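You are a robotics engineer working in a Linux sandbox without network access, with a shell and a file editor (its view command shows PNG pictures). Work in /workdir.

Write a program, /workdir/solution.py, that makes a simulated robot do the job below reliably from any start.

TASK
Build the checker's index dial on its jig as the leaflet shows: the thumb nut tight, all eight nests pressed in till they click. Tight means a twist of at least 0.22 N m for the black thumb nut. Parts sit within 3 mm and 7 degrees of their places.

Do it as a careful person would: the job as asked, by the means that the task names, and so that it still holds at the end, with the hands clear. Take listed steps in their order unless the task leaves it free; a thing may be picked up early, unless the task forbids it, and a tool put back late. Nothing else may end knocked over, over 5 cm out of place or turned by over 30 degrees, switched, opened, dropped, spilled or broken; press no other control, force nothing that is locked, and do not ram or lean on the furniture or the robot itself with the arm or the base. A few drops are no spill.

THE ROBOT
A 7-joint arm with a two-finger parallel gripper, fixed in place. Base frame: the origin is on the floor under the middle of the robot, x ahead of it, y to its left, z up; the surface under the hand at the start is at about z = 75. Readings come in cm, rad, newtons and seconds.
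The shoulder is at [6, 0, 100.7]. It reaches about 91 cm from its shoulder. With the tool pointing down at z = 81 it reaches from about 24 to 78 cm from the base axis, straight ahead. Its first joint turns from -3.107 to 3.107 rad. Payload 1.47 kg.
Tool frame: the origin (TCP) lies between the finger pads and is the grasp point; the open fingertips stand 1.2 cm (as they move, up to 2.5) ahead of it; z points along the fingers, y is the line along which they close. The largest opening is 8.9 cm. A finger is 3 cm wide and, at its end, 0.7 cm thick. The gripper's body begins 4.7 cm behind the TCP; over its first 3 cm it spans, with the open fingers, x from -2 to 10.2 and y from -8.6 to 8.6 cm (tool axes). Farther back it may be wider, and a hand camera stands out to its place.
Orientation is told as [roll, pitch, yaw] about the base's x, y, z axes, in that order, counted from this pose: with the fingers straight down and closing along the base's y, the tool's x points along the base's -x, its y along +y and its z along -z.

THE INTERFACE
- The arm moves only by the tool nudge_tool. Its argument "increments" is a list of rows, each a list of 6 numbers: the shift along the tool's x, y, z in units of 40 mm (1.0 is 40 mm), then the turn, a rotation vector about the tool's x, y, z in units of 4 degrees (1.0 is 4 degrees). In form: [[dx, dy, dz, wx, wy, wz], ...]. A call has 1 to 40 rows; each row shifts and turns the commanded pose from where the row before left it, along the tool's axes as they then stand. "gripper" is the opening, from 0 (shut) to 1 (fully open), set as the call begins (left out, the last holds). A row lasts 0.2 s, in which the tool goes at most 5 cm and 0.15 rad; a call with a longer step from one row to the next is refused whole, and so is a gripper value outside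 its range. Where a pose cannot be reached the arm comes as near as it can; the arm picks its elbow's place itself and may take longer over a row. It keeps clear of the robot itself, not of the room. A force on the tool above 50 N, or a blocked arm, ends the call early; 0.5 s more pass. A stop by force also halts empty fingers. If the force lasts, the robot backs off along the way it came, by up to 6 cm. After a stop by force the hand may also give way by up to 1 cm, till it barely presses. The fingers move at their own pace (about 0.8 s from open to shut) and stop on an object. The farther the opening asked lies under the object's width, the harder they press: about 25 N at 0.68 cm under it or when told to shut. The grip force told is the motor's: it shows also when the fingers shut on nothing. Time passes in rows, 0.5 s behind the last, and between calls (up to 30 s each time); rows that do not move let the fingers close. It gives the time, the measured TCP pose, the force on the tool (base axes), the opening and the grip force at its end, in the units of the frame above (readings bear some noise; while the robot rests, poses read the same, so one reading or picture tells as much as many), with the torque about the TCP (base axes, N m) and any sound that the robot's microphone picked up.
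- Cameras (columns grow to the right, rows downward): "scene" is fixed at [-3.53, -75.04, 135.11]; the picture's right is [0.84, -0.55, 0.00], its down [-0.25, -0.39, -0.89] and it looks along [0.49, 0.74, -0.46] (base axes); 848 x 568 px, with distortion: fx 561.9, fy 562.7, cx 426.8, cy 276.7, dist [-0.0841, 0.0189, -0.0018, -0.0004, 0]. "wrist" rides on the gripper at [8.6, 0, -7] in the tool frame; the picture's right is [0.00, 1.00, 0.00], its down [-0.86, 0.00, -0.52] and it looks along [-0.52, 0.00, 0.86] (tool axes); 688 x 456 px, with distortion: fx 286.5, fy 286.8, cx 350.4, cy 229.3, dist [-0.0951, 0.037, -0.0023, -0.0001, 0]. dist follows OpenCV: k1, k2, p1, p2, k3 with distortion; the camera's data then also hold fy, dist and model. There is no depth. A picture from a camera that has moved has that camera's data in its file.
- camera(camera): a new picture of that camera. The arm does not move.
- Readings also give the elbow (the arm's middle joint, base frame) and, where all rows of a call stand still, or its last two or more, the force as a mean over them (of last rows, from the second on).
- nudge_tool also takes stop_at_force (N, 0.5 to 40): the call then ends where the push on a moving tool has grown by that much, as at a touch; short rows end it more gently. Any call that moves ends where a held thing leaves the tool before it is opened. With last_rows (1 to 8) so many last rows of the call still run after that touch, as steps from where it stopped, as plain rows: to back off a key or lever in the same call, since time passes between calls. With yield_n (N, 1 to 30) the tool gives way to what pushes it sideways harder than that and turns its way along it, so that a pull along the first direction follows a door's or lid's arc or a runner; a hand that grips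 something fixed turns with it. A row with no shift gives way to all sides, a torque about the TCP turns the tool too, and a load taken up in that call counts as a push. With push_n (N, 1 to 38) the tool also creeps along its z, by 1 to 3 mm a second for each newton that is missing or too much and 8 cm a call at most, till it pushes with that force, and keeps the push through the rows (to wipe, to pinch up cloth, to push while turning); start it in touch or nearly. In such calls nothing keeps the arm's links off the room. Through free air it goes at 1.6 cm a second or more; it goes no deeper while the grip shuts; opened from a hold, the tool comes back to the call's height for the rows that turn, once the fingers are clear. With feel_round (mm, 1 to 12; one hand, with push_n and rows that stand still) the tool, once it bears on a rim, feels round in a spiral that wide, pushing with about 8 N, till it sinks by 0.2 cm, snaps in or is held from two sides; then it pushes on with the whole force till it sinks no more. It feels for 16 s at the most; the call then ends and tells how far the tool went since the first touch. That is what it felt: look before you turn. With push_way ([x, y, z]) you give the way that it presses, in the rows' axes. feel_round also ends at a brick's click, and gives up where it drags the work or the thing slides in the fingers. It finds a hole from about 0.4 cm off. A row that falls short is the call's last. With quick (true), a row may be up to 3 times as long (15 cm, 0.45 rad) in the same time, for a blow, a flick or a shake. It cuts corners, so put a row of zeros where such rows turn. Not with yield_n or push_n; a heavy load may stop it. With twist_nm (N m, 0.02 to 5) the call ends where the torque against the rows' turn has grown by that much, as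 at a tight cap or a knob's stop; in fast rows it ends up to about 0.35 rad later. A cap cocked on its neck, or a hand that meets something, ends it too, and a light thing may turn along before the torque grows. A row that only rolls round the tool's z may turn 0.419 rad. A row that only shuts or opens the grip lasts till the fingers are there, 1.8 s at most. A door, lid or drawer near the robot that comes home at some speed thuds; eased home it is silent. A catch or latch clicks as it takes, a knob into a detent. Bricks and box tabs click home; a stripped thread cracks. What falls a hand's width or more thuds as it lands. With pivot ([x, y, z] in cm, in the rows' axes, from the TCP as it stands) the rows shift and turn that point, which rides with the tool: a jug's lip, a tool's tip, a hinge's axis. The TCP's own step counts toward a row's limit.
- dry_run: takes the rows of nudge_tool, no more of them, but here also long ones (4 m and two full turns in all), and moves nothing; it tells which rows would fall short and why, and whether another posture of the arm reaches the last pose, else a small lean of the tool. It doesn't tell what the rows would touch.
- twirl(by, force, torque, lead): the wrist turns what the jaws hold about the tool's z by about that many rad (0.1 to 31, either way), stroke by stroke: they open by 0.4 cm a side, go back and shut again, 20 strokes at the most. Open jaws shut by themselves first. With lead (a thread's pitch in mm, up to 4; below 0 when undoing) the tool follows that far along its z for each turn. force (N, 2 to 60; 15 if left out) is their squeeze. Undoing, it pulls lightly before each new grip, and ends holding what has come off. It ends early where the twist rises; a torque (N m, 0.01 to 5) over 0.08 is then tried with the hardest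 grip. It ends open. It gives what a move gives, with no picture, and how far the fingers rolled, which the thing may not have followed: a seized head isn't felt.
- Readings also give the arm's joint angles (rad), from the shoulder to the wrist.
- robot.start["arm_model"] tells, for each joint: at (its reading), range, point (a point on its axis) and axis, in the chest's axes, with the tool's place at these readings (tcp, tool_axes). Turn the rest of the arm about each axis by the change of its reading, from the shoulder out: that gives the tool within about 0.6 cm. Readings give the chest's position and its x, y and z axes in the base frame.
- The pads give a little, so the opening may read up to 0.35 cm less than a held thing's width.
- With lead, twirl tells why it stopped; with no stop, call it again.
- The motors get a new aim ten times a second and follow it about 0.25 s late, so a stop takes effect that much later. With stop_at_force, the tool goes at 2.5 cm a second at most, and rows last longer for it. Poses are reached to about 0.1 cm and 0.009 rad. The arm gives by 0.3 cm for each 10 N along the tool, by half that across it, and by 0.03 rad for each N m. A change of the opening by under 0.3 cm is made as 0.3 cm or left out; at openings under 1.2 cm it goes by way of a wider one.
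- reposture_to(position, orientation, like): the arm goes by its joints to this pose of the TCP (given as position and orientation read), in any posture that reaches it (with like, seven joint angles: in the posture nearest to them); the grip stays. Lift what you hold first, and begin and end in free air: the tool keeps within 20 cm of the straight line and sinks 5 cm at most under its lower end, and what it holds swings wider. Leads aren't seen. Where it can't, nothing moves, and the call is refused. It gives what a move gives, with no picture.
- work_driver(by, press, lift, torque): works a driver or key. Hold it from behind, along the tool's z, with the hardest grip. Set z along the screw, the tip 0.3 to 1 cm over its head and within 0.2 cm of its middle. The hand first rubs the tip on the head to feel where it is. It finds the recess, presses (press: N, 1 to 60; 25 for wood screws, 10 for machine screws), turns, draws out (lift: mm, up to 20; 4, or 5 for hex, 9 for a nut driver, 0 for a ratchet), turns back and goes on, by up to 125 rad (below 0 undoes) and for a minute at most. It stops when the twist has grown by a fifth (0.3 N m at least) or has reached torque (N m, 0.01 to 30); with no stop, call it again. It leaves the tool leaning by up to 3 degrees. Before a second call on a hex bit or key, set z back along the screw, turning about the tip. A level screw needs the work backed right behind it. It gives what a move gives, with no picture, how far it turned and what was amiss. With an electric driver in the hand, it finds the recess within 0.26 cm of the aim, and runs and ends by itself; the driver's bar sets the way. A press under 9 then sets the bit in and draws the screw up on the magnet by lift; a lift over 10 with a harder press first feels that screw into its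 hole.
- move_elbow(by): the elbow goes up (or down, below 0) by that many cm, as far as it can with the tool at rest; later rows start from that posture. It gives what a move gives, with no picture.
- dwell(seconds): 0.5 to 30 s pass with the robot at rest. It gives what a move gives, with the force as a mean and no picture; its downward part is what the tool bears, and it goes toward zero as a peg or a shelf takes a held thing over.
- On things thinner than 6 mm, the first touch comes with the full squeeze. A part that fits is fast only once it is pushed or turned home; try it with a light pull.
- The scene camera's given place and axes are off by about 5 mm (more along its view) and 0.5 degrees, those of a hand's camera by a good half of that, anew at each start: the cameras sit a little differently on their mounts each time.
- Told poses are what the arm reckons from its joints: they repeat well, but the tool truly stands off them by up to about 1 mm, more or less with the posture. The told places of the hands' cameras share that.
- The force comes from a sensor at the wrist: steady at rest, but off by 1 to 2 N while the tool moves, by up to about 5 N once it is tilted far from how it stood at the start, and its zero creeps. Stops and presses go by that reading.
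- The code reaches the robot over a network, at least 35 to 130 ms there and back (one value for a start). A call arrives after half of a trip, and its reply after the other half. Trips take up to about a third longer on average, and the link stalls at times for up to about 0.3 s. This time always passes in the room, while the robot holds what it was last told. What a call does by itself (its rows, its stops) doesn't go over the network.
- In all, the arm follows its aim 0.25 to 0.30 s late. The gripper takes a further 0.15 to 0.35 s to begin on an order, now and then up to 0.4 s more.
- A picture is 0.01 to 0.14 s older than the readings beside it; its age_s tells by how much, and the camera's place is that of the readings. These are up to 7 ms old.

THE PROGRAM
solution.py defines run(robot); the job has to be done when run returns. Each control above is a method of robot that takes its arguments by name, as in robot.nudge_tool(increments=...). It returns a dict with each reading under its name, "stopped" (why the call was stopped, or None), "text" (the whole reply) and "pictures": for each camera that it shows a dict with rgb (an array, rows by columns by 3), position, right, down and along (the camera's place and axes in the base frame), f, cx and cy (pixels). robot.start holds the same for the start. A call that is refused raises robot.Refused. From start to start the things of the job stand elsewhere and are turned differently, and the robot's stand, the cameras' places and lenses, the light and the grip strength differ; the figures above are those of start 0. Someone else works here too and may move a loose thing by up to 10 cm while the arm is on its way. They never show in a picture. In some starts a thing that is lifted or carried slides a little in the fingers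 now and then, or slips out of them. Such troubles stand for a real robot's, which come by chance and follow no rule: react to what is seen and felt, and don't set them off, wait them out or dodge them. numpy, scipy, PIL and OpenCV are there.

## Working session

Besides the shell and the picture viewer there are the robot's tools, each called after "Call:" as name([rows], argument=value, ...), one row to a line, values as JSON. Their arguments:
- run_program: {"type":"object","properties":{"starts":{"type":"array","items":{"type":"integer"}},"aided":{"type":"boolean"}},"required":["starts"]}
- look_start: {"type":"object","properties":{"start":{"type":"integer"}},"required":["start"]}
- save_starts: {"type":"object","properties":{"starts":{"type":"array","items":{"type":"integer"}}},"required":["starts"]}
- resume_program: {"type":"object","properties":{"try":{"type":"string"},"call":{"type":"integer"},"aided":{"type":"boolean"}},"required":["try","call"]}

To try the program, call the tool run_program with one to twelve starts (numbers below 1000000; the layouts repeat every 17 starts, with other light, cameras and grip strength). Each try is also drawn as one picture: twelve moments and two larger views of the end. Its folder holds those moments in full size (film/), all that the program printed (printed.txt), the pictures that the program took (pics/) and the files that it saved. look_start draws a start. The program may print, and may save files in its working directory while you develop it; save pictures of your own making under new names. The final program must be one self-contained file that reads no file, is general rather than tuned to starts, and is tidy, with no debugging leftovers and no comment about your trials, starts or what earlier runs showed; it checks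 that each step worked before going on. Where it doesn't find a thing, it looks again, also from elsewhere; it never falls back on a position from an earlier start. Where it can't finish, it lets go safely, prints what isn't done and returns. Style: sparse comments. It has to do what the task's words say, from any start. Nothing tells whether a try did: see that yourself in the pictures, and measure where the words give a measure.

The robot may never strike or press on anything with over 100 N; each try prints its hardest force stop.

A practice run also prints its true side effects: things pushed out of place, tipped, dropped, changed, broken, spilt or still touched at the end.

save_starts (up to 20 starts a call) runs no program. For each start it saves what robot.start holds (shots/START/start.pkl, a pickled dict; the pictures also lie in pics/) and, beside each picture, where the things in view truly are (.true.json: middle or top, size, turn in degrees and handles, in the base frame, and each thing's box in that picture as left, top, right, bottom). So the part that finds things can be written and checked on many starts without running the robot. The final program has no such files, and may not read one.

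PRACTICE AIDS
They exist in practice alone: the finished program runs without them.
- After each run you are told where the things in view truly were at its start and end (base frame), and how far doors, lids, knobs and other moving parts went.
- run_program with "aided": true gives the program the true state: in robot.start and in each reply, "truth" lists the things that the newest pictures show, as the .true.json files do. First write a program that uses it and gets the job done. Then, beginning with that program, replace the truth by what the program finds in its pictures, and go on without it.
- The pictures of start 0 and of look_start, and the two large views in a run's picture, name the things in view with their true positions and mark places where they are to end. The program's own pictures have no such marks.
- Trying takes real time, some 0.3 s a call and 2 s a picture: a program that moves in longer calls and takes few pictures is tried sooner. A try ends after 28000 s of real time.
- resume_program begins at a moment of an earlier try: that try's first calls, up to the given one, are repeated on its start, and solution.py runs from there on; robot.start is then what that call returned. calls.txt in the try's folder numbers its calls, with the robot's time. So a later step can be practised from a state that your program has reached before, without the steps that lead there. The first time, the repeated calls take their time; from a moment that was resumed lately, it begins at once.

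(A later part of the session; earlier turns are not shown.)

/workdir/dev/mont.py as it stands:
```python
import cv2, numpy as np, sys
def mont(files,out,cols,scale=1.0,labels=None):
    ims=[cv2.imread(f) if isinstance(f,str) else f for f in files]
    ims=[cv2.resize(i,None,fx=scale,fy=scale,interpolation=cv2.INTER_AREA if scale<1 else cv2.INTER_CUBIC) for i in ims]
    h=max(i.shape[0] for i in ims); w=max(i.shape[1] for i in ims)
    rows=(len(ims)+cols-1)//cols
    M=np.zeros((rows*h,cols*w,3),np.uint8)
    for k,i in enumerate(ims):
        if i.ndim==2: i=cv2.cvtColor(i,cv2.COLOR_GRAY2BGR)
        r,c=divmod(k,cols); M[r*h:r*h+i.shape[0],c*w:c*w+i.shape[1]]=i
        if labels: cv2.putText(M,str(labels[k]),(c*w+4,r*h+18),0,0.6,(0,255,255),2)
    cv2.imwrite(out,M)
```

```bash
cd /workdir; cat dev/src/c_vision.py dev/src/d_arm.py
```

```text
# ---------------------------------------------------------------- vision

class View:
    """A picture of the wrist camera, with the hand's pose when it was taken."""

    def __init__(self, picture, tool, opening):
        self.rgb = cv2.GaussianBlur(picture['rgb'].astype(np.float32), (0, 0), 0.7)
        self.focal = np.array([picture['f'], picture['fy']])
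        self.centre = np.array([picture['cx'], picture['cy']])
        self.dist = picture['dist']
        self.told = pose(*picture['position'])
        axes = np.array([picture['right'], picture['down'], picture['along']], float).T
        self.told[:3, :3] = Rotation.from_matrix(axes).as_matrix()
        self.T = self.told
        self.tool = tool
        self.screens = [s.grown(0.06).at(tool) for s in hand_solids(round(opening, 1))]

    def mount(self, error, offset=(0, 0, 0)):
        self.T = pose(*offset) @ nudged(self.told, error, self.told[:3, :3])

    def moved(self, tool):
        """The view that the camera would have from another pose of the hand."""
        other, change = copy(self), tool @ inv(self.tool)
        other.tool, other.T, other.screens = tool, change @ self.T, [s.at(change) for s in self.screens]
        return other

    def project(self, points):
        q = (points - self.T[:3, 3]) @ self.T[:3, :3]
        x, y = np.moveaxis(q[..., :2] / np.maximum(q[..., 2:], 0.5), -1, 0)
        k1, k2, p1, p2, k3 = self.dist
        r2 = x * x + y * y
        gain = 1 + r2 * (k1 + r2 * (k2 + r2 * k3))
        bent = [x * gain + 2 * p1 * x * y + p2 * (r2 + 2 * x * x), y * gain + p1 * (r2 + 2 * y * y) + 2 * p2 * x * y]
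        return np.stack(bent, -1) * self.focal + self.centre

    def sees(self, points, screens=()):
        eye, pixels = self.T[:3, 3], self.project(points)
        shown = ((pixels > 5) & (pixels < np.array(self.rgb.shape[1::-1]) - 6)).all(-1)
        shown &= (points - eye) @ self.T[:3, 2] > 0.5 * norm(points - eye, axis=-1)
        for solid in [*self.screens, *screens]:
            shown[shown] = ~solid.hides(eye, points[shown])
        return shown

    def sample(self, pixels):
        return cv2.remap(self.rgb, pixels.astype(np.float32), None, cv2.INTER_CUBIC)

    def edges(self, outline, T, reach, screens=()):
        """Looks across each visible point of the outline for the strongest edge within reach pixels."""
        points, out = apply(T, outline[:, :3]), outline[:, 3:6] @ T[:3, :3].T
        sight = self.T[:3, 3] - points
        facing = (sight * out).sum(1) > 0.3 * norm(sight, axis=1)
        shown = np.flatnonzero(self.sees(points, screens) & (facing | (outline[:, 6] == 0)))
        if not len(shown):
            return shown, np.zeros((0, 2)), np.zeros((0, 2)), np.zeros(0, bool)
        points, pixels = points[shown], self.project(points[shown])
        along = self.project(points + 0.01 * np.cross(T[:3, 2], out[shown])) - pixels
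        across = along[:, ::-1] * [1, -1] / (norm(along, axis=1, keepdims=True) + 1e-12)
        steps = np.arange(-reach - 1, reach + 1.01, 0.25)
        profile = self.sample(pixels[:, None] + across[:, None] * steps[:, None])
        slope, steps = norm(profile[:, 4:] - profile[:, :-4], axis=2), steps[3:-3]
        before, here, after = slope[:, :-2], slope[:, 1:-1], slope[:, 2:]
        peaks = np.where((here >= before) & (here > after), here, 0)
        best = np.arange(len(shown)), np.argmax(np.sqrt(peaks) * np.exp(-0.5 * (steps / reach) ** 2), axis=1)
        bend = np.minimum(before[best] - 2 * here[best] + after[best], -1e-6)
        shift = steps[best[1]] + 0.25 * np.clip(0.5 * (before[best] - after[best]) / bend, -1, 1)
        floor = np.maximum(4.0, 0.04 * profile.mean((1, 2)))
        return shown, pixels + across * shift[:, None], across, peaks[best] > floor


def misfit(views, found, outline, T):
    return [((v.project(apply(T, outline[shown, :3])) - at) * across).sum(1)[good]
            for v, (shown, at, across, good) in zip(views, found)]


def fit(views, kind, guess, spread, reaches=(5, 3, 2), screens=(), axes=np.eye(3)):
    """Fits the outline to the edges. Gives the pose and the share of its visible points that lie on an edge.

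    spread tells how far each of the six freedoms may be expected to stray from the guess."""
    spread = np.array(spread, float)
    free = np.eye(6)[:, spread > 0] * spread[spread > 0]
    x = np.zeros(free.shape[1])
    for reach in reaches:
        found = [v.edges(kind.outline, nudged(guess, free @ x, axes), reach, screens) for v in views]

        def residuals(x):
            return np.concatenate(misfit(views, found, kind.outline, nudged(guess, free @ x, axes)) + [0.5 * x])
        x = least_squares(residuals, x, loss='cauchy', f_scale=max(0.5, reach / 4), max_nfev=12).x
    T = nudged(guess, free @ x, axes)
    visible = sum(len(f[0]) for f in found)
    close = sum((np.abs(r) < 1).sum() for r in misfit(views, found, kind.outline, T))
    return T, close / max(visible, 0.4 * len(kind.outline))


def calibrate(views, jig):
    """Finds the camera's mounting error together with the jig's pose, from views of it from several sides."""
    spread = np.array([0.5, 0.5, 0.8, 0.008, 0.008, 0.008, 1, 1, 0.1])
    # The told camera places are tied to the told TCP by a lever and a small constant offset.
    lever = np.vstack([np.c_[v.told[:3, :3], np.eye(3)[:, :2]] for v in views])
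    apart = np.concatenate([v.tool[:3, 3] - v.told[:3, 3] for v in views])
    offset = np.r_[np.linalg.lstsq(lever, apart, rcond=None)[0][3:], 0]

    def settle(x):
        for v in views:
            v.mount(x[:6] * spread[:6], offset)
        return pose(*x[6:8], 0) @ jig @ pose(yaw=x[8] * spread[8])
    x = np.zeros(9)
    for reach in (14, 10, 7, 4, 3, 2, 2):
        T = settle(x)
        found = [v.edges(JIG.outline, T, reach) for v in views]
        x = least_squares(lambda x: np.concatenate(misfit(views, found, JIG.outline, settle(x)) + [0.5 * x]),
                          x, loss='cauchy', f_scale=max(0.4, reach / 4), max_nfev=15).x
    T = settle(x)
    shares = [(np.abs(r) < 1).sum() / max(len(f[0]), 1) for r, f in zip(misfit(views, found, JIG.outline, T), found)]
    return (x[:6] * spread[:6], offset), T, min(shares)


def plane_grid(frame, area, z, cell):
    x, y = np.meshgrid(np.arange(area[0], area[1], cell), np.arange(area[2], area[3], cell))
    return apply(frame, np.stack([x, y, np.full_like(x, z)], -1))


def search(views, kind, frame, area, screens=(), yaws=None, count=4, cell=0.2):
    """Matches the kind's outline all over an area of the frame's plane. Gives the best (score, pose) pairs."""
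    grid = plane_grid(frame, area, kind.level, cell)
    slopes, weights = np.zeros(grid.shape[:2] + (2,), np.float32), np.full(grid.shape[:2], 1e-9, np.float32)
    for v in views:
        flat = cv2.GaussianBlur(v.sample(v.project(grid)) @ np.float32(kind.channel), (0, 0), 0.8)
        slope = np.dstack([cv2.Sobel(flat, -1, 1, 0), cv2.Sobel(flat, -1, 0, 1)]) / 8
        weight = v.sees(grid, screens) * (30 / norm(grid - v.T[:3, 3], axis=-1)) ** 4
        slopes += slope / (norm(slope, axis=2, keepdims=True) + 3) * weight[..., None]
        weights += weight
    slopes /= weights[..., None]
    outline = kind.outline[(np.abs(kind.outline[:, 2] - kind.level) < 1) & (kind.outline[:, 6] == 0)]
    half = int(norm(outline[:, :2], axis=1).max() / cell) + 1
    if yaws is None:
        yaws = np.arange(0, max(kind.period, 1e-3), min(rad(10), 2.5 / half))
    best, best_yaw = np.zeros_like(weights), np.zeros_like(weights)
    for yaw in yaws:
        turn = pose(yaw=yaw)[:2, :2]
        column, row = (np.round(outline[:, :2] @ turn.T / cell).astype(int) + half).T
        kernel = np.zeros((2 * half + 1, 2 * half + 1, 2), np.float32)
        np.add.at(kernel, (row, column), -outline[:, 3:5] @ turn.T / len(outline))
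        score = sum(cv2.filter2D(slopes[..., k], -1, kernel[..., k], borderType=cv2.BORDER_CONSTANT) for k in (0, 1))
        best_yaw[score > best] = yaw
        best = np.maximum(best, score)
    hits = []
    for _ in range(count):
        _, score, _, (column, row) = cv2.minMaxLoc(best)
        hits.append((score, pose(*grid[row, column, :2], frame[2, 3], yaw_of(frame) + best_yaw[row, column])))
        cv2.circle(best, (column, row), int(1.8 / cell), 0, -1)
    return hits


def face_colour(views, kind, T, screens=()):
    rim = kind.outline[(kind.outline[:, 2] == kind.level) & (kind.outline[:, 6] == 0)]
    points = apply(T, rim[:, :3] - 0.25 * rim[:, 3:6])
    samples = [v.sample(v.project(points)[None])[0][v.sees(points, screens)] for v in views]
    return np.median(np.vstack(samples + [np.zeros((1, 3))]), axis=0)


def dial_by_its_dowel_holes(views, T):
    """The nest holes repeat every 45 degrees; the dark dowel holes tell those turns apart."""
    turns = [T @ pose(yaw=yaw) for yaw in rad([0, 45, 90, 135])]
    holes = np.array([apply(turn, [(-DOWEL_CIRCLE, 0, 2.1), (DOWEL_CIRCLE, 0, 2.1)]) for turn in turns])
    light = sum(v.sample(v.project(holes)).sum((1, 2)) for v in views if v.sees(holes).all())
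    return turns[np.argmin(light)]


def dowels_in_block(views, block):
    """The poses of the dowels that stand in the block. An empty hole shows dark."""
    spots = apply(block, [(-2.2, 0, 2), (2.2, 0, 2), (0, 0, 2)])
    light = sum(v.sample(v.project(spots)[None])[0].sum(1) / norm(spots - v.T[:3, 3], axis=1) ** 4
                for v in views if v.sees(spots).all()) + np.zeros(3)
    return [block @ pose(x, 0, 0.5) for x, here in zip((-2.2, 2.2), light) if here > 0.55 * light[2]]


def has_colour(rgb, colour):
    red, green, blue = rgb
    return {'red': red > 1.3 * green, 'warm': red > 1.25 * blue and red > 0.9 * green, 'pale': red < 1.4 * blue,
            'dark': red < 1.4 * blue}[colour]


# ---------------------------------------------------------------- the arm

# A state of the hand is [x, y, z, yaw, lean, roll], with the yaw unwrapped as the wrist joint allows.

def tool_pose(states):
    states = np.asarray(states, float)
    T = np.zeros(states.shape[:-1] + (4, 4))
    T[..., :3, :3] = Rotation.from_euler('ZYX', states[..., 3:]).as_matrix() @ FINGERS_DOWN
    T[..., :3, 3], T[..., 3, 3] = states[..., :3], 1
    return T


def azimuth(points):
    return np.arctan2(points[..., 1] - SHOULDER[1], points[..., 0] - SHOULDER[0])


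def state_of(T):
    yaw, lean, roll = Rotation.from_matrix(T[:3, :3] @ FINGERS_DOWN).as_euler('ZYX')
    side = azimuth(T[:3, 3])
    return np.r_[T[:3, 3], side + (yaw - side) % (2 * np.pi), lean, roll]


def above(state, height):
    return state + [0, 0, height, 0, 0, 0]


class Arm:
    """Keeps the measured state of the hand, and its aim, from which the robot counts each step."""

    def __init__(self, robot):
        self.robot = robot
        self.mounting = np.zeros(6), np.zeros(3)
        self.sounds = ''
        self.note(robot.start)
        self.aim = self.state.copy()
        self.view = View(robot.start['pictures']['wrist'], self.tool, self.gap)

    def note(self, reply):
        position, (roll, lean, yaw) = np.array(reply['position']), reply['orientation']
        wrist = azimuth(position) + np.pi - reply['joint angles'][6]
        self.state = np.r_[position, wrist + wrap(yaw - wrist), lean, roll]
        self.tool = tool_pose(self.state)
        self.gap = reply['finger_gap']
        self.sounds += str(reply.get('heard') or '')
        self.reply = reply

    def call(self, control, **arguments):
        self.note(getattr(self.robot, control)(**arguments))

    def picture(self):
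        self.view = View(self.robot.camera(camera='wrist')['pictures']['wrist'], self.tool, self.gap)
        self.view.mount(*self.mounting)
        return self.view

    def grip(self, opening):
        self.call('nudge_tool', increments=[[0] * 6], gripper=float(np.clip(opening / FULL_OPENING, 0, 1)))

    def move(self, goal, step=4.5, **options):
        """Goes straight to the goal. False if it was stopped or fell short."""
        way = goal - self.aim
        count = int(max(norm(way[:3]) / step, norm(way[3:]) / 0.14)) + 1
        states = np.linspace(self.aim, goal, count + 1)
        for first in range(0, count, 40):
            leg = states[first:first + 41]
            T = tool_pose(leg)
            steps = inv(T[:-1]) @ T[1:]
            rows = np.c_[steps[:, :3, 3] / 4, Rotation.from_matrix(steps[:, :3, :3]).as_rotvec() / rad(4)]
            self.call('nudge_tool', increments=rows.tolist(), **options)
            short = self.state - leg[-1]
            if self.reply['stopped'] or norm(short[:3]) > 0.8 or norm(short[3:]) > 0.06:
                on_line = "row's line" in (self.reply['stopped'] or '')
                along = (self.state - leg[0])[:3] @ way[:3] / (way[:3] @ way[:3] + 1e-9)
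                self.aim = leg[0] + along * way if on_line else self.state.copy()
                return False
            self.aim = leg[-1] + 0.4 * short
        return True

    def feel_for_hole(self, push):
        down = (-UP @ self.tool[:3, :3]).tolist()
        self.call('nudge_tool', increments=[[0] * 6] * 3, push_n=push, push_way=down, feel_round=4)
        self.aim = self.state.copy()

    def raise_elbow(self):
        side = (self.state[:2] - SHOULDER[:2]) / norm(self.state[:2] - SHOULDER[:2])
        for _ in range(3):
            if abs((np.array(self.reply['elbow']) - SHOULDER) @ [-side[1], side[0], 0]) < 8:
                break
            self.call('move_elbow', by=30)
```

```bash
cd /workdir; cat dev/src/e_planning.py dev/src/f_station.py
```

```text
# ---------------------------------------------------------------- planning

FAR, MARGIN, HOVER, PLAY = 4.0, 1.5, 7.0, 1.2


def wrist_points(T):
    along = T[..., :3, 2]
    flange = T[..., :3, 3] - 24.7 * along
    out = (flange - SHOULDER) * [1, 1, 0]
    out -= along * (out * along).sum(-1, keepdims=True)
    return flange - 7.6 * out / norm(out, axis=-1, keepdims=True)


def reachable(states):
    wrist = wrist_points(tool_pose(states))
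    stretch = norm(wrist - SHOULDER, axis=-1)
    return (stretch > 12.5) & (stretch < 62.8) & (np.abs(states[..., 3] - azimuth(wrist) - np.pi) < rad(166))


def gaps(states, points, solids):
    """The gap from each solid to the forearm and to points that ride with the tool, in each state."""
    T = tool_pose(states)
    cloud = points @ T[:, :3, :3].transpose(0, 2, 1) + T[:, None, :3, 3]
    forearm = np.linspace(wrist_points(T), (wrist_points(T) + SHOULDER + 20 * UP) / 2, 5, axis=1)
    low, high = cloud.min(1), cloud.max(1)
    out = np.full((len(states), len(solids)), FAR)
    for k, solid in enumerate(solids):
        centre, extent = solid.T[:3, 3], np.abs(solid.T[:3, :3]) @ solid.half + FAR
        near = ((low < centre + extent) & (high > centre - extent)).all(1)
        if near.any():
            out[near, k] = solid.gap(cloud[near][:, (cloud[near, :, 2] < centre[2] + extent[2]).any(0)]).min(1)
        if solid is not COLUMN and centre[2] + extent[2] > BENCH + 20:
            out[:, k] = np.minimum(out[:, k], solid.gap(forearm).min(1) - 6.5)
    return np.minimum(out, FAR)


def effort(a, b):
    return np.hypot(norm((a - b)[..., :3], axis=-1) / 20, norm((a - b)[..., 3:], axis=-1) / 0.7)


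def route(start, goal, points, solids):
    """The cheapest chain of straight moves from start to goal that keeps clear of the solids."""
    def room(states):
        return gaps(states, points, solids).min(1)

    def free(i, j):
        states = np.linspace(nodes[i], nodes[j], int(14 * effort(nodes[i], nodes[j])) + 2)
        margin = min(rooms[i] - 0.2, rooms[j] - 0.2, MARGIN)
        return reachable(states[1:-1]).all() and room(states[::4]).min() > margin and room(states).min() > margin

    nodes = []
    for end, other in ((start, goal), (goal, start)):
        turns = [end[3] - azimuth(end), other[3] - azimuth(other)]
        radius = norm((end[:3] - SHOULDER)[:2])
        nodes += [above(end, lift) for lift in (5, 12)]
        for side, r, z, turn in product((azimuth(end), (azimuth(end) + azimuth(other)) / 2),
                                        (radius, (radius + 32) / 2, 32), (19, 33), turns):
            nodes.append([SHOULDER[0] + r * np.cos(side), r * np.sin(side), BENCH + z, side + turn, 0, 0])
    nodes = np.array(nodes)
    nodes = np.vstack([start, goal, nodes[reachable(nodes) & (room(nodes) > MARGIN + 0.5)]])
    rooms = room(nodes)
    cost, known = effort(nodes[:, None], nodes[None]) + 0.6, set()
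    while True:
        total, before = dijkstra(cost, indices=0, return_predecessors=True)
        if np.isinf(total[1]):
            raise Trouble('no clear way for the hand')
        chain = [1]
        while chain[0]:
            chain.insert(0, before[chain[0]])
        for i, j in zip(chain, chain[1:]):
            if (i, j) not in known and not free(i, j):
                cost[i, j] = cost[j, i] = np.inf
                break
            known.add((i, j))
        else:
            return nodes[chain[1:]]


def grasp_pose(kind, lean, offset):
    """The tool's pose on a part, with the fingertips as low as they may be, and how far they overlap it."""
    height = kind.band[0] + 1.5 * abs(np.sin(lean)) + offset * np.sin(lean)
    T = tool_pose([0, 0, height, 0, lean, 0]) @ pose(-offset, 0, -fingertip(kind.width))
    return T, kind.band[1] - height


def awkwardness(tools, opening, solids):
    """A cost for standing at each tool pose: high near solids and the wrist's limit, endless if impossible."""
    states = np.array([state_of(T) for T in tools])
    cost, possible = np.full(len(states), np.inf), reachable(states) & reachable(above(states, HOVER))
    if possible.any():
        gap = gaps(states[possible], hand_points(opening, 0.8), solids)
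        turn = np.abs(states[possible, 3] - azimuth(states[possible]) - np.pi)
        cost[possible] = np.where(gap.min(1) > 0.1, 6 * np.exp(-gap / 0.4).sum(1) + 0.3 * (turn / np.pi) ** 6, np.inf)
    return cost, states


def choose_grasp(thing, place, solids, leans):
    """The best way to take the thing and set it at the place: (cost, tool state on it, its pose at the place)."""
    kind = thing.kind
    yaws = np.arange(0, 2 * np.pi, np.pi / 2 if kind is GATE else rad(15))
    turned = np.array([pose(yaw=yaw) for yaw in yaws])
    pairs = np.abs(wrap(yaws[:, None] - yaws, kind.period or 1e-6)) < 1e-3
    best = np.inf, None, None
    for lean, offset in product(leans, kind.offsets):
        grasp, overlap = grasp_pose(kind, lean, offset)
        base = 14 * abs(lean) + abs(offset)
        if overlap < 0.35 or base > best[0]:
            continue
        taking, from_states = awkwardness(thing.T @ turned @ grasp, kind.width + PLAY, solids + thing.solids())
        if np.isinf(taking).all():
            continue
        setting, to_states = awkwardness(raised(place, kind.drop) @ turned @ grasp, kind.width + PLAY, solids)
        cost = base + taking[:, None] + setting + 0.1 * np.abs(from_states[:, None, 3] - to_states[:, 3])
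        i, j = np.unravel_index(np.argmin(np.where(pairs, cost, np.inf)), cost.shape)
        if pairs[i, j] and cost[i, j] < best[0]:
            best = cost[i, j], from_states[i], place @ pose(yaw=yaws[j] - yaws[i])
    return best


# ---------------------------------------------------------------- the station

BENCH_AREA = (-47, 51, -22, 30)


class Station:
    """Knows what stands where on the bench, and moves the hand clear of it."""

    def __init__(self, arm):
        self.arm = arm
        self.random = np.random.default_rng(0)
        self.jig = None
        self.fixed, self.loose = [], []
        self.held = None            # its pose is counted from the tool

    def solids(self, but=None):
        things = [thing for thing in self.fixed + self.loose if thing is not but]
        return [COLUMN, CHECKER.at(self.jig)] + [solid for thing in things for solid in thing.solids()]

    def screens(self):
        return [s for thing in self.fixed for s in thing.solids() if s.T[2, 3] + s.half[2] > BENCH + 9]

    def riding_points(self):
        load = [solid.skin(1.5) for solid in self.held.solids()] if self.held else []
        return np.vstack([hand_points(round(self.arm.gap, 1), 1.5), *load])

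    def travel(self, goal, margin=0.0):
        solids = [solid if solid is COLUMN else solid.grown(margin) for solid in self.solids()]
        solids.append(box(-100, 100, -100, 100, 0, BENCH + 3))
        for state in route(self.arm.aim, goal, self.riding_points(), solids):
            if not self.arm.move(state, 3.5 if self.held else 4.5):
                raise Trouble('the hand was held up on its way')
            self.arm.raise_elbow()

    def look(self, target, reach, worth, margin=0.0):
        """Takes a picture of the target from the place whose view is worth the most, if there is one."""
        lens = apply(inv(self.arm.view.tool), self.arm.view.T[:3, 3])
        states = []
        for turn, lean, ahead, aside in product(rad(np.arange(20, 341, 40)), rad([0, -15, 15, 30]),
                                                (0.2, 0.5), (0, -0.5, 0.5)):
            state = np.r_[0, 0, 0, azimuth(target) + turn, lean, 0]
            ray = np.array([-ahead, aside, 1])
            state[:3] = target - apply(tool_pose(state), lens + reach * ray / norm(ray))
            states.append(state)
        states = np.array(states)
        room = gaps(states, self.riding_points(), self.solids()).min(1)
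        states = states[reachable(states) & (states[:, 2] > BENCH + 9) & (room > MARGIN + 0.5 + margin)]
        scores = np.array([worth(self.arm.view.moved(tool_pose(state))) for state in states])
        if not np.any(scores > 0):
            return None
        scores = scores / scores.max() - 0.04 * effort(states, self.arm.aim) - 0.2 * np.abs(states[:, 4])
        self.travel(states[np.argmax(scores)], margin)
        return self.arm.picture()

    def sweep(self, radius, height):
        """Pictures from an arc close to the robot, where nothing on the bench is in the way."""
        arm, views = self.arm, []
        sides = rad([-50, -10, 30, 70])[::1 if azimuth(arm.state) < rad(10) else -1]
        turn = rad(25 if arm.state[3] - azimuth(arm.state) < np.pi else 335)
        for side in (azimuth(arm.state), *sides):
            arm.move(np.r_[SHOULDER[0] + radius * np.cos(side), radius * np.sin(side), BENCH + height, side + turn, 0, 0])
            arm.raise_elbow()
            if side in sides:
                views.append(arm.picture())
        return views

    def find_jig(self):
        """Finds the jig and what stands by it, and calibrates the camera on it. Gives the pictures taken."""
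        views = []
        for radius, height in ((30, 35), (33, 43), (27, 29)):
            views += self.sweep(radius, height)
            score, self.jig = search(views, JIG, pose(z=BENCH), (10, 80, -60, 70), cell=0.35, count=1)[0]
            if score < 0.5:
                continue
            self.find_furniture(views)
            close = self.circle_jig()
            self.arm.mounting, self.jig, share = calibrate(close, self.jig)
            for view in views:
                view.mount(*self.arm.mounting)
            if share > 0.6:
                self.find_furniture(views + close)
                return views + close
        raise GiveUp('the jig was not found')

    def circle_jig(self):
        middle, outline = apply(self.jig, [4.5, 0, 1.2]), apply(self.jig, JIG.outline[:, :3])
        stations = [(20, 30), (100, 22), (180, 24), (260, 22), (340, 24)]
        views = []
        for turn, reach in stations[::1 if self.arm.state[3] - azimuth(self.arm.state) < np.pi else -1]:
            def worth(view):
                return view.sees(outline).mean() * np.exp(-abs(state_of(view.tool)[3] - azimuth(middle) - rad(turn)))
            views.append(self.look(middle, reach, worth, margin=1.5))
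        return [view for view in views if view]

    def find_furniture(self, views):
        _, leaflet = search(views, LEAFLET, self.jig, (-45, 20, 0, 26), yaws=rad(np.arange(-8, 8.1)), count=1)[0]
        _, mast = search(views, MAST, self.jig, (12, 45, 5, 28), yaws=[0], count=1)[0]
        self.fixed[:3] = Thing(JIG, self.jig), Thing(LEAFLET, leaflet), Thing(MAST, mast)

    def survey(self, wanted, views=()):
        """Looks over the whole bench, from other places each time, and lists the loose things."""
        self.arm.grip(FULL_OPENING)
        views, screens = list(views), self.screens()
        unseen = plane_grid(self.jig, (-44, 47, -17, 25), 1.0, 3.0).reshape(-1, 3)
        unseen = unseen[np.min([s.gap(unseen) for thing in self.fixed for s in thing.solids()], axis=0) > 1.5]
        unseen = unseen[norm(unseen - SHOULDER, axis=1) < 90]

        def shown(view):
            sight = view.T[:3, 3] - unseen
            return view.sees(unseen, screens) & (norm(sight, axis=1) < np.minimum(46, sight[:, 2] / 0.78))
        for view in views:
            unseen = unseen[~shown(view)]
        while len(unseen):
            near = norm(unseen[:, None] - unseen, axis=2) < 16
            near = near[np.argmax(near.sum(1) * np.exp(-norm(unseen - self.arm.state[:3], axis=1) / 60))]
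            view = self.look(unseen[near].mean(0), self.random.uniform(30, 38), lambda v: shown(v).sum() - 2)
            views += [view] if view else []
            unseen = unseen[~(shown(view) | (not shown(view).any()) & near if view else near)]
        self.loose = []
        for kind, count in wanted.items():
            self.loose += self.identify(views, kind, count)

    def identify(self, views, kind, count):
        if kind is DOWEL:
            blocks = [thing for thing in self.loose if thing.kind is BLOCK]
            return [Thing(DOWEL, T) for block in blocks for T in dowels_in_block(views, block.T)][:count]
        known = [solid for thing in self.fixed + self.loose for solid in thing.solids()]
        frame, found = raised(self.jig, 0.3 if kind is NEST else 0), []
        for score, T in search(views, kind, frame, BENCH_AREA, [s.grown(0.3) for s in known], count=count + 3):
            T, share = fit(views, kind, T, (0.5, 0.5, 0, 0, 0, 0.1 * bool(kind.period)), (3, 2), known)
            if score > 0.3 and share > 0.5 and has_colour(face_colour(views, kind, T, known), kind.colour):
                found.append((score * share, dial_by_its_dowel_holes(views, T) if kind is DIAL else T))
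        return [Thing(kind, T) for _, T in sorted(found, key=lambda hit: -hit[0])[:count]]
```

```bash
cd /workdir; cat dev/src/g_job.py dev/hook.py dev/lg.py dev/build.sh
```

```text
# ---------------------------------------------------------------- the job

@dataclass
class Step:
    title: str
    kind: Kind
    place: np.ndarray           # in the jig's frame
    entry: float                # how far over its place the part may first touch


STEPS = [Step('thrust ring on the spindle', THRUST_RING, pose(z=2.0), 7.5),
         Step('hub on the key', HUB, pose(z=3.0), 6.5),
         *[Step(f'dowel {n} in the hub', DOWEL, pose(x, 0, 3.0), 2.4)
           for n, x in ((1, -DOWEL_CIRCLE), (2, DOWEL_CIRCLE))],
         Step('dial on the dowels', DIAL, pose(z=5.4), 4.1),
         Step('clamp ring on the dial', CLAMP_RING, pose(z=7.6), 1.9),
         Step('thumb nut tight', NUT, pose(z=8.6), 0.9),
         *[Step(f'nest {n} clicked in', NEST, pose(*NEST_PLACES[k], 5.4), 0.8) for n, k in enumerate(range(8), 1)],
         Step('gate on the post', GATE, pose(POST, 0, 7.8), 2.2)]
LEANS = rad([0, -8, 8, -16, 16, -24, 24, 32, 40])
CARRY = BENCH + 13
NUT_TORQUE, THREAD_LEAD = 0.3, 1.5


class Job(Station):
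    def __init__(self, robot):
        super().__init__(Arm(robot))
        self.left = list(STEPS)
        self.origin = None          # where the held thing came from

    def run(self):
        views = self.find_jig()
        self.survey(self.wanted(), views)
        while self.left:
            step = self.left[0]
            for _ in range(6):
                try:
                    self.mount(step)
                    break
                except Trouble as trouble:
                    print(f'{step.title}: {trouble}')
                    self.put_back()
                    self.survey(self.wanted())
            else:
                raise GiveUp(f'{step.title} failed again and again')
            self.left.pop(0)

    def wanted(self):
        kinds = [step.kind for step in self.left] + [BLOCK]
        order = DIAL, HUB, THRUST_RING, GATE, BLOCK, DOWEL, NEST, CLAMP_RING, NUT
        return {kind: kinds.count(kind) for kind in order if kind in kinds}

    def place_of(self, step):
        if step.kind is NEST:
            dial = next(thing.T for thing in self.fixed if thing.kind is DIAL)
            return self.jig @ pose(yaw=wrap(yaw_of(inv(self.jig) @ dial), np.pi)) @ step.place
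        return self.jig @ step.place

    def mount(self, step):
        things = [thing for thing in self.loose if thing.kind is step.kind]
        if not things:
            raise Trouble('the part is not in sight')
        thing = min(things, key=lambda thing: distance(thing.T, self.jig))
        place = self.take(thing, self.place_of(step))
        if step.kind is NUT:
            self.screw_on(place)
        else:
            self.insert(place, step.entry)
        if step.kind is NEST:
            self.click_in(place)
        self.release()
        self.confirm(step.kind, place)

    # -- taking

    def take(self, thing, place):
        """Picks the thing up in a grip that suits the place. Gives the pose that it is to have there."""
        leans = {NUT: LEANS[:1], DOWEL: LEANS}.get(thing.kind, LEANS[:7])
        cost, state, target = choose_grasp(thing, place, self.solids(but=thing), leans)
        if np.isinf(cost):
            self.bring_closer(thing, place)
            cost, state, target = choose_grasp(thing, place, self.solids(but=thing), leans)
        if np.isinf(cost):
            raise Trouble('there is no room for the hand')
        self.pick(thing, state)
        return target

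    def bring_closer(self, thing, place):
        """Moves a thing that is too far off or awkwardly turned to a free spot on the bench."""
        solids = self.solids(but=thing)
        spots = plane_grid(self.jig, (-38, 42, -15, 7), 0, 2.0).reshape(-1, 3)
        room = np.min([solid.gap(spots + 0.5 * UP) for solid in solids], axis=0) - norm(thing.kind.outline[:, :2], axis=1).max()
        stretch = norm((spots - SHOULDER)[:, :2], axis=1)
        scores = np.minimum(room, 4) - 0.02 * norm(spots - thing.T[:3, 3], axis=1) - 0.5 * np.maximum(np.abs(stretch - 45) - 15, 0)
        for k, yaw in product(np.argsort(-scores)[:40:4], rad([0, 90, 180, 270])):
            cost, state, spot = choose_grasp(thing, pose(*spots[k], yaw_of(self.jig) + yaw), solids, LEANS)
            if room[k] > 1 and cost < np.inf and choose_grasp(Thing(thing.kind, spot), place, solids, [0])[0] < np.inf:
                self.pick(thing, state)
                self.set_down(spot)
                thing.T = self.loose.pop().T
                self.loose.append(thing)
                return

    def pick(self, thing, state):
        arm, kind = self.arm, thing.kind
        grasp = inv(thing.T) @ tool_pose(state)
        arm.grip(kind.width + PLAY)
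        self.travel(above(state, HOVER))
        self.sight(thing)
        state = state_of(thing.T @ grasp)
        if not (arm.move(above(state, 4.5)) and arm.move(state, 0.3, stop_at_force=5)):
            raise Trouble('the fingers met something')
        arm.grip(kind.width - 0.8)
        T, share = fit([arm.picture()], kind, thing.T, (0.15, 0.15, 0, 0, 0, 0.05 * bool(kind.period)), (6, 3, 2))
        if abs(arm.gap - kind.width) > 0.4 or share < 0.4:
            raise Trouble('the fingers did not close on the part')
        self.loose.remove(thing)
        self.held, self.origin = Thing(kind, inv(arm.tool) @ T), T
        self.held.T[1, 3] = 0
        if not (arm.move(above(arm.aim, 2.5), 0.5) and arm.move(above(state, HOVER), 2)):
            raise Trouble('the part could not be lifted')

    def sight(self, thing):
        """Takes a close picture of the thing and corrects its pose."""
        views, screens = [self.arm.picture()], self.screens()
        base = thing
        if thing.kind is DOWEL:
            base = next(other for other in self.loose if other.kind is BLOCK)
        kind, half = base.kind, norm(base.kind.outline[:, :2], axis=1).max() + 1.5
        yaws = rad([-6, 0, 6] if kind.period else [0])
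        guesses = [base.T, search(views, kind, base.T, (-half, half, -half, half), screens, yaws, 1, 0.1)[0][1]]
        spread = 0.4, 0.4, 0, 0, 0, 0.08 * bool(kind.period)
        T, share = max((fit(views, kind, guess, spread, (6, 4, 3, 2), screens) for guess in guesses), key=lambda f: f[1])
        if share < 0.55 or kind is DIAL and abs(yaw_of(inv(T) @ dial_by_its_dowel_holes(views, T))) > 0.1:
            raise Trouble('the part is not where it was')
        thing.T, base.T = T @ inv(base.T) @ thing.T, T

    def check_grip(self):
        """Looks at the held thing and follows it if it has slid in the fingers."""
        arm, kind = self.arm, self.held.kind
        if arm.gap < kind.width - 0.5:
            raise Trouble('the part slipped out of the fingers')
        view, believed = arm.picture(), arm.tool @ self.held.T
        spread = 0.2, 0.05, 0.2, 0.01, 0.06, 0.05 * bool(kind.period)
        T, share = fit([view], kind, believed, spread, (10, 6, 4, 3, 2), axes=arm.tool[:3, :3])
        outline = kind.outline[:, :3]
        shift = norm(view.project(apply(T, outline)) - view.project(apply(believed, outline)), axis=1)
        if share > 0.4 and np.percentile(shift, 70) > 2.5:
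            self.held.T = inv(arm.tool) @ T
            self.held.T[1, 3] = 0

    # -- setting

    def goal_for(self, place):
        return state_of(place @ inv(self.held.T))

    def hover(self, place):
        self.travel(above(self.goal_for(place), max(CARRY - place[2, 3], HOVER)))
        self.check_grip()
        return self.goal_for(place)

    def insert(self, place, entry):
        """Lowers the held thing to the place, and feels for the way in wherever it catches."""
        arm, drop = self.arm, self.held.kind.drop
        for _ in range(3):
            goal = self.hover(place)
            arm.move(above(goal, entry + 0.6), 2)
            for _ in range(3):
                height = arm.state[2] - goal[2]
                arm.move(np.r_[arm.aim[:2], goal[2] + (drop or -0.3), arm.aim[3:]], 0.1, stop_at_force=6)
                if arm.state[2] - goal[2] > drop + 0.2 and self.holding():
                    arm.feel_for_hole(14)
                if arm.state[2] - goal[2] < drop + 0.2 and self.holding():
                    return
                if arm.state[2] - goal[2] > height - 0.3 or not self.holding():
                    break
            self.draw_out()
        raise Trouble('the part does not go in')

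    def holding(self):
        return self.held is not None and self.arm.gap > self.held.kind.width - 0.5

    def draw_out(self):
        """Raises the hand straight up, clear of the spindle."""
        arm = self.arm
        lowest = apply(arm.tool, self.riding_points())[:, 2].min()
        if lowest < CARRY - 1:
            arm.move(above(arm.aim, 3), 0.5)
            arm.move(above(arm.aim, max(CARRY - lowest - 3, 0)), 1.5)

    def click_in(self, place):
        arm = self.arm
        for force in (24, 32):
            if 'snap' not in arm.sounds:
                arm.move(above(arm.aim, -1.3), 0.06, stop_at_force=force)
        if 'snap' not in arm.sounds:
            raise Trouble('the nest did not click')

    def screw_on(self, place):
        arm = self.arm
        goal = self.hover(place)
        arm.move(above(goal, 1.5), 2)
        arm.move(above(goal, 0.3), 0.06, stop_at_force=4)
        self.held = None
        tight = 0
        for _ in range(8):
            arm.call('twirl', by=12, force=15, torque=NUT_TORQUE, lead=THREAD_LEAD)
            arm.aim = arm.state.copy()
            tight += 'torque asked' in (arm.reply['stopped'] or '')
            if tight == 2:
                return
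        raise Trouble('the nut does not come tight')

    def release(self):
        if self.held:
            self.arm.grip(self.held.kind.width + PLAY)
        self.held, self.arm.sounds = None, ''
        self.arm.move(above(self.arm.aim, 3), 1)
        self.arm.move(above(self.arm.aim, 5))

    def set_down(self, spot):
        kind = self.held.kind
        goal = self.hover(spot)
        self.arm.move(above(goal, 2.5), 2)
        self.arm.move(above(goal, -0.4), 0.12, stop_at_force=4)
        self.loose.append(Thing(kind, pose(*(self.arm.tool @ self.held.T)[:2, 3], spot[2, 3], yaw_of(spot))))
        self.release()

    def put_back(self):
        """Frees the hand: what it holds goes back to where it came from."""
        if self.holding():
            self.draw_out()
            self.set_down(self.origin)
        else:
            self.held = None
            self.arm.grip(min(self.arm.gap + PLAY, FULL_OPENING))
            self.draw_out()

    def confirm(self, kind, place):
        """Checks in a picture that the part sits at its place."""
        points = apply(place, kind.outline[kind.outline[:, 6] == 0, :3])
        screens = [s.grown(-0.05) for s in self.screens()]
        view = self.arm.picture()
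        if view.sees(points, screens).mean() < 0.6:
            view = self.look(points.mean(0), 20, lambda v: v.sees(points, screens).mean()) or view
        T, share = fit([view], kind, place, (0.03, 0.03, 0.3, 0, 0, 0.03 * bool(kind.period)), (5, 3, 2), screens)
        self.fixed.append(Thing(kind, place))
        if kind is NUT:
            dial = next(thing for thing in self.fixed if thing.kind is DIAL)
            dial.T, _ = fit([view], DIAL, dial.T, (0.1, 0.1, 0, 0, 0, 0.04), (6, 3, 2), screens)


def run(robot):
    job = Job(robot)
    try:
        job.run()
    except (GiveUp, Trouble, robot.Refused) as reason:
        print(f'Stopping: {reason}')
        job.put_back()
        print('Not done: ' + '; '.join(step.title for step in job.left))
    else:
        print('The index dial is built.')


# ---- dev hook
import pickle as _pk, time as _time, sys as _sys
np.set_printoptions(precision=2, suppress=True, linewidth=190)
LOG, FITS, OUT = [], [], open('trace.txt', 'w', buffering=1)
def tr(*a): print(*a, file=OUT)
_vinit = View.__init__
def _vi(self, picture, tool, opening):
    _vinit(self, picture, tool, opening); self.n = len(LOG); LOG.append((dict(picture), tool.copy(), opening))
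View.__init__ = _vi
def _save(job):
    small = [({k: (cv2.imencode('.png', v)[1] if k == 'rgb' else v) for k, v in p.items()}, T, g) for p, T, g in LOG]
    _pk.dump(dict(views=small, mounting=job.arm.mounting, jig=job.jig, fixed=[(t.kind.name, t.T) for t in job.fixed], fits=FITS), open('log.pkl', 'wb'))
_fit = fit
def fit(views, kind, guess, spread, *a, **k):
    T, share = _fit(views, kind, guess, spread, *a, **k)
    who = _sys._getframe(1).f_code.co_name
    if who == '<genexpr>': who = _sys._getframe(2).f_code.co_name
    FITS.append((who, [v.n for v in views], kind.name, guess, T, share))
    ax = k.get('axes', np.eye(3))
    if who != 'identify': tr(f'   fit {who} #{views[-1].n} {kind.name} {share:.2f}', (T[:3, 3] - guess[:3, 3]) @ ax, np.degrees(Rotation.from_matrix(T[:3, :3] @ guess[:3, :3].T).as_rotvec() @ ax).round(1))
    return T, share
_note = Arm.note
def _n(self, reply):
    _note(self, reply)
    if reply.get('heard') or (reply['stopped'] and 'changed by as much' not in reply['stopped']): tr('   !', reply['t'], reply.get('heard'), (reply['stopped'] or '')[:110], reply.get('the tool went since the first touch', ''), reply.get('fingers rolled', ''), 'gap', self.gap)
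Arm.note = _n
def _wrap(cls, name, before=None, after=None):
    f = getattr(cls, name)
    def g(self, *a, **k):
        if before: before(self, *a)
        r = f(self, *a, **k)
        if after: after(self, r, *a)
        return r
    setattr(cls, name, g)
def truth(job, *names):
    for t in job.arm.robot.camera(camera='scene').get('truth') or []:
        if any(n in t['name'] for n in names): yield t
def _rel(job): return (inv(job.jig) @ job.arm.tool @ job.held.T)[:3, 3] if job.held else None
JOB = []
_wrap(Job, '__init__', after=lambda j, r, *a: JOB.append(j))
_wrap(Job, 'mount', before=lambda j, s: (tr(f'== {s.title} t={j.arm.reply["t"]}'), snap(j, f'{len(STEPS) - len(j.left)}_{j.arm.reply["t"]:.0f}')))
_wrap(Job, 'pick', before=lambda j, t, s: tr('  pick', (inv(j.jig) @ t.T)[:3, 3], 'turn', np.degrees([s[3] - azimuth(s), s[4]]).round()), after=lambda j, r, *a: tr('  held', j.held.T[:3, 3], j.arm.gap))
_wrap(Arm, 'feel_for_hole', before=lambda a, p: tr('  caught', _rel(JOB[0])), after=lambda a, r, p: tr('  felt', _rel(JOB[0])))
_wrap(Job, 'release', before=lambda j: tr('  release', _rel(j), j.arm.reply['ft_force']))
_wrap(Job, 'put_back', before=lambda j: tr('  PUT BACK', j.arm.reply['t'], _rel(j), j.arm.gap))
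_wrap(Job, 'bring_closer', before=lambda j, *a: tr('  BRING CLOSER'))
_wrap(Station, 'find_jig', after=lambda j, r: tr('jig', j.jig[:2, 3], np.degrees(yaw_of(j.jig)).round(1), j.arm.mounting[0] * [1, 1, 1, 57, 57, 57], [(inv(j.jig) @ t.T)[:2, 3] for t in j.fixed[1:3]]))
_wrap(Station, 'survey', after=lambda j, r, *a: tr('survey', len(LOG), [(t.kind.name[:5], *map(float, t.T[:2, 3].round(1))) for t in j.loose]))
_KINDS = {k.name: k for k in list(globals().values()) if isinstance(k, Kind)}
class _P(_pk.Pickler):
    def persistent_id(self, o):
        if isinstance(o, Kind): return ('kind', o.name)
        if isinstance(o, Step): return ('step', o.title)
        if type(o).__name__ == 'Robot': return ('robot',)
        if isinstance(o, np.ndarray) and o.ndim == 3 and o.size > 1e5: return ('img', o.shape)
def snap(job, tag):
    m = type(_sys)('solmod'); m.__dict__.update(globals()); _sys.modules[Job.__module__] = m
    with open(f'snap_{tag}.pkl', 'wb') as f: _P(f).dump(job)
def unsnap(robot, run, tag):
    class U(_pk.Unpickler):
        def persistent_load(self, p):
            return {'kind': lambda: _KINDS[p[1]], 'robot': lambda: robot, 'img': lambda: np.zeros(p[1], np.float32), 'step': lambda: next(s for s in STEPS if s.title == p[1])}[p[0]]()
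        def find_class(self, mod, name): return globals()[name] if name in ('Thing', 'Job', 'Arm', 'View', 'Solid') else super().find_class(mod, name)
    job = U(open(__import__('glob').glob(f'/workdir/runs/{run}*/snap_{tag}*.pkl')[0], 'rb')).load(); JOB.append(job)
    return job
_run = run
def run(robot):
    try: _run(robot)
    finally: _save(JOB[0])
import sys,glob,pickle,json,time; sys.path.insert(0,'/workdir/dev')
from sol import *
from mont import mont
np.set_printoptions(precision=3,suppress=True,linewidth=190)
def load(run):
    d=pickle.load(open(glob.glob(f'/workdir/runs/{run}*/log.pkl')[0],'rb')); V=[]
    for p,T,g in d['views']:
        if p['rgb'].ndim<3: p['rgb']=cv2.imdecode(p['rgb'],1)
        v=View(p,T,g); v.mount(*d['mounting']); v.raw=p['rgb']; v.gap=g; V.append(v)
    return d,V
def overlay(v,kind,T,half=None,zoom=4,reach=3,screens=(),size=None,gain=1):
    P=v.project(apply(T,kind.outline[:,:3])); c=(P.min(0)+P.max(0))/2
    half=half or (P.max(0)-P.min(0)).max()/2+12
    if size: zoom=size/2/half
    M=np.array([[zoom,0,zoom*(half-c[0])],[0,zoom,zoom*(half-c[1])]]); n=int(2*half*zoom)
    im=cv2.warpAffine(np.clip(255*(v.raw[...,::-1]/255.)**(1/gain),0,255).astype(np.uint8),M,(n,n),flags=cv2.INTER_CUBIC)
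    shown,at,ac,good=v.edges(kind.outline,T,reach,screens)
    f=lambda p:tuple((16*(M@np.r_[p,1])).round().astype(int))
    for i,a,g in zip(shown,at,good):
        cv2.circle(im,f(P[i]),24,(0,255,0),-1,cv2.LINE_AA,4)
        if g: cv2.circle(im,f(a),20,(0,0,255),-1,cv2.LINE_AA,4)
    return im
#!/bin/bash
cd /workdir; cat dev/src/*.py > dev/sol.py; cp dev/sol.py solution.py
[ "$1" = dev ] && cat dev/hook.py >> solution.py
python -m py_compile solution.py
```

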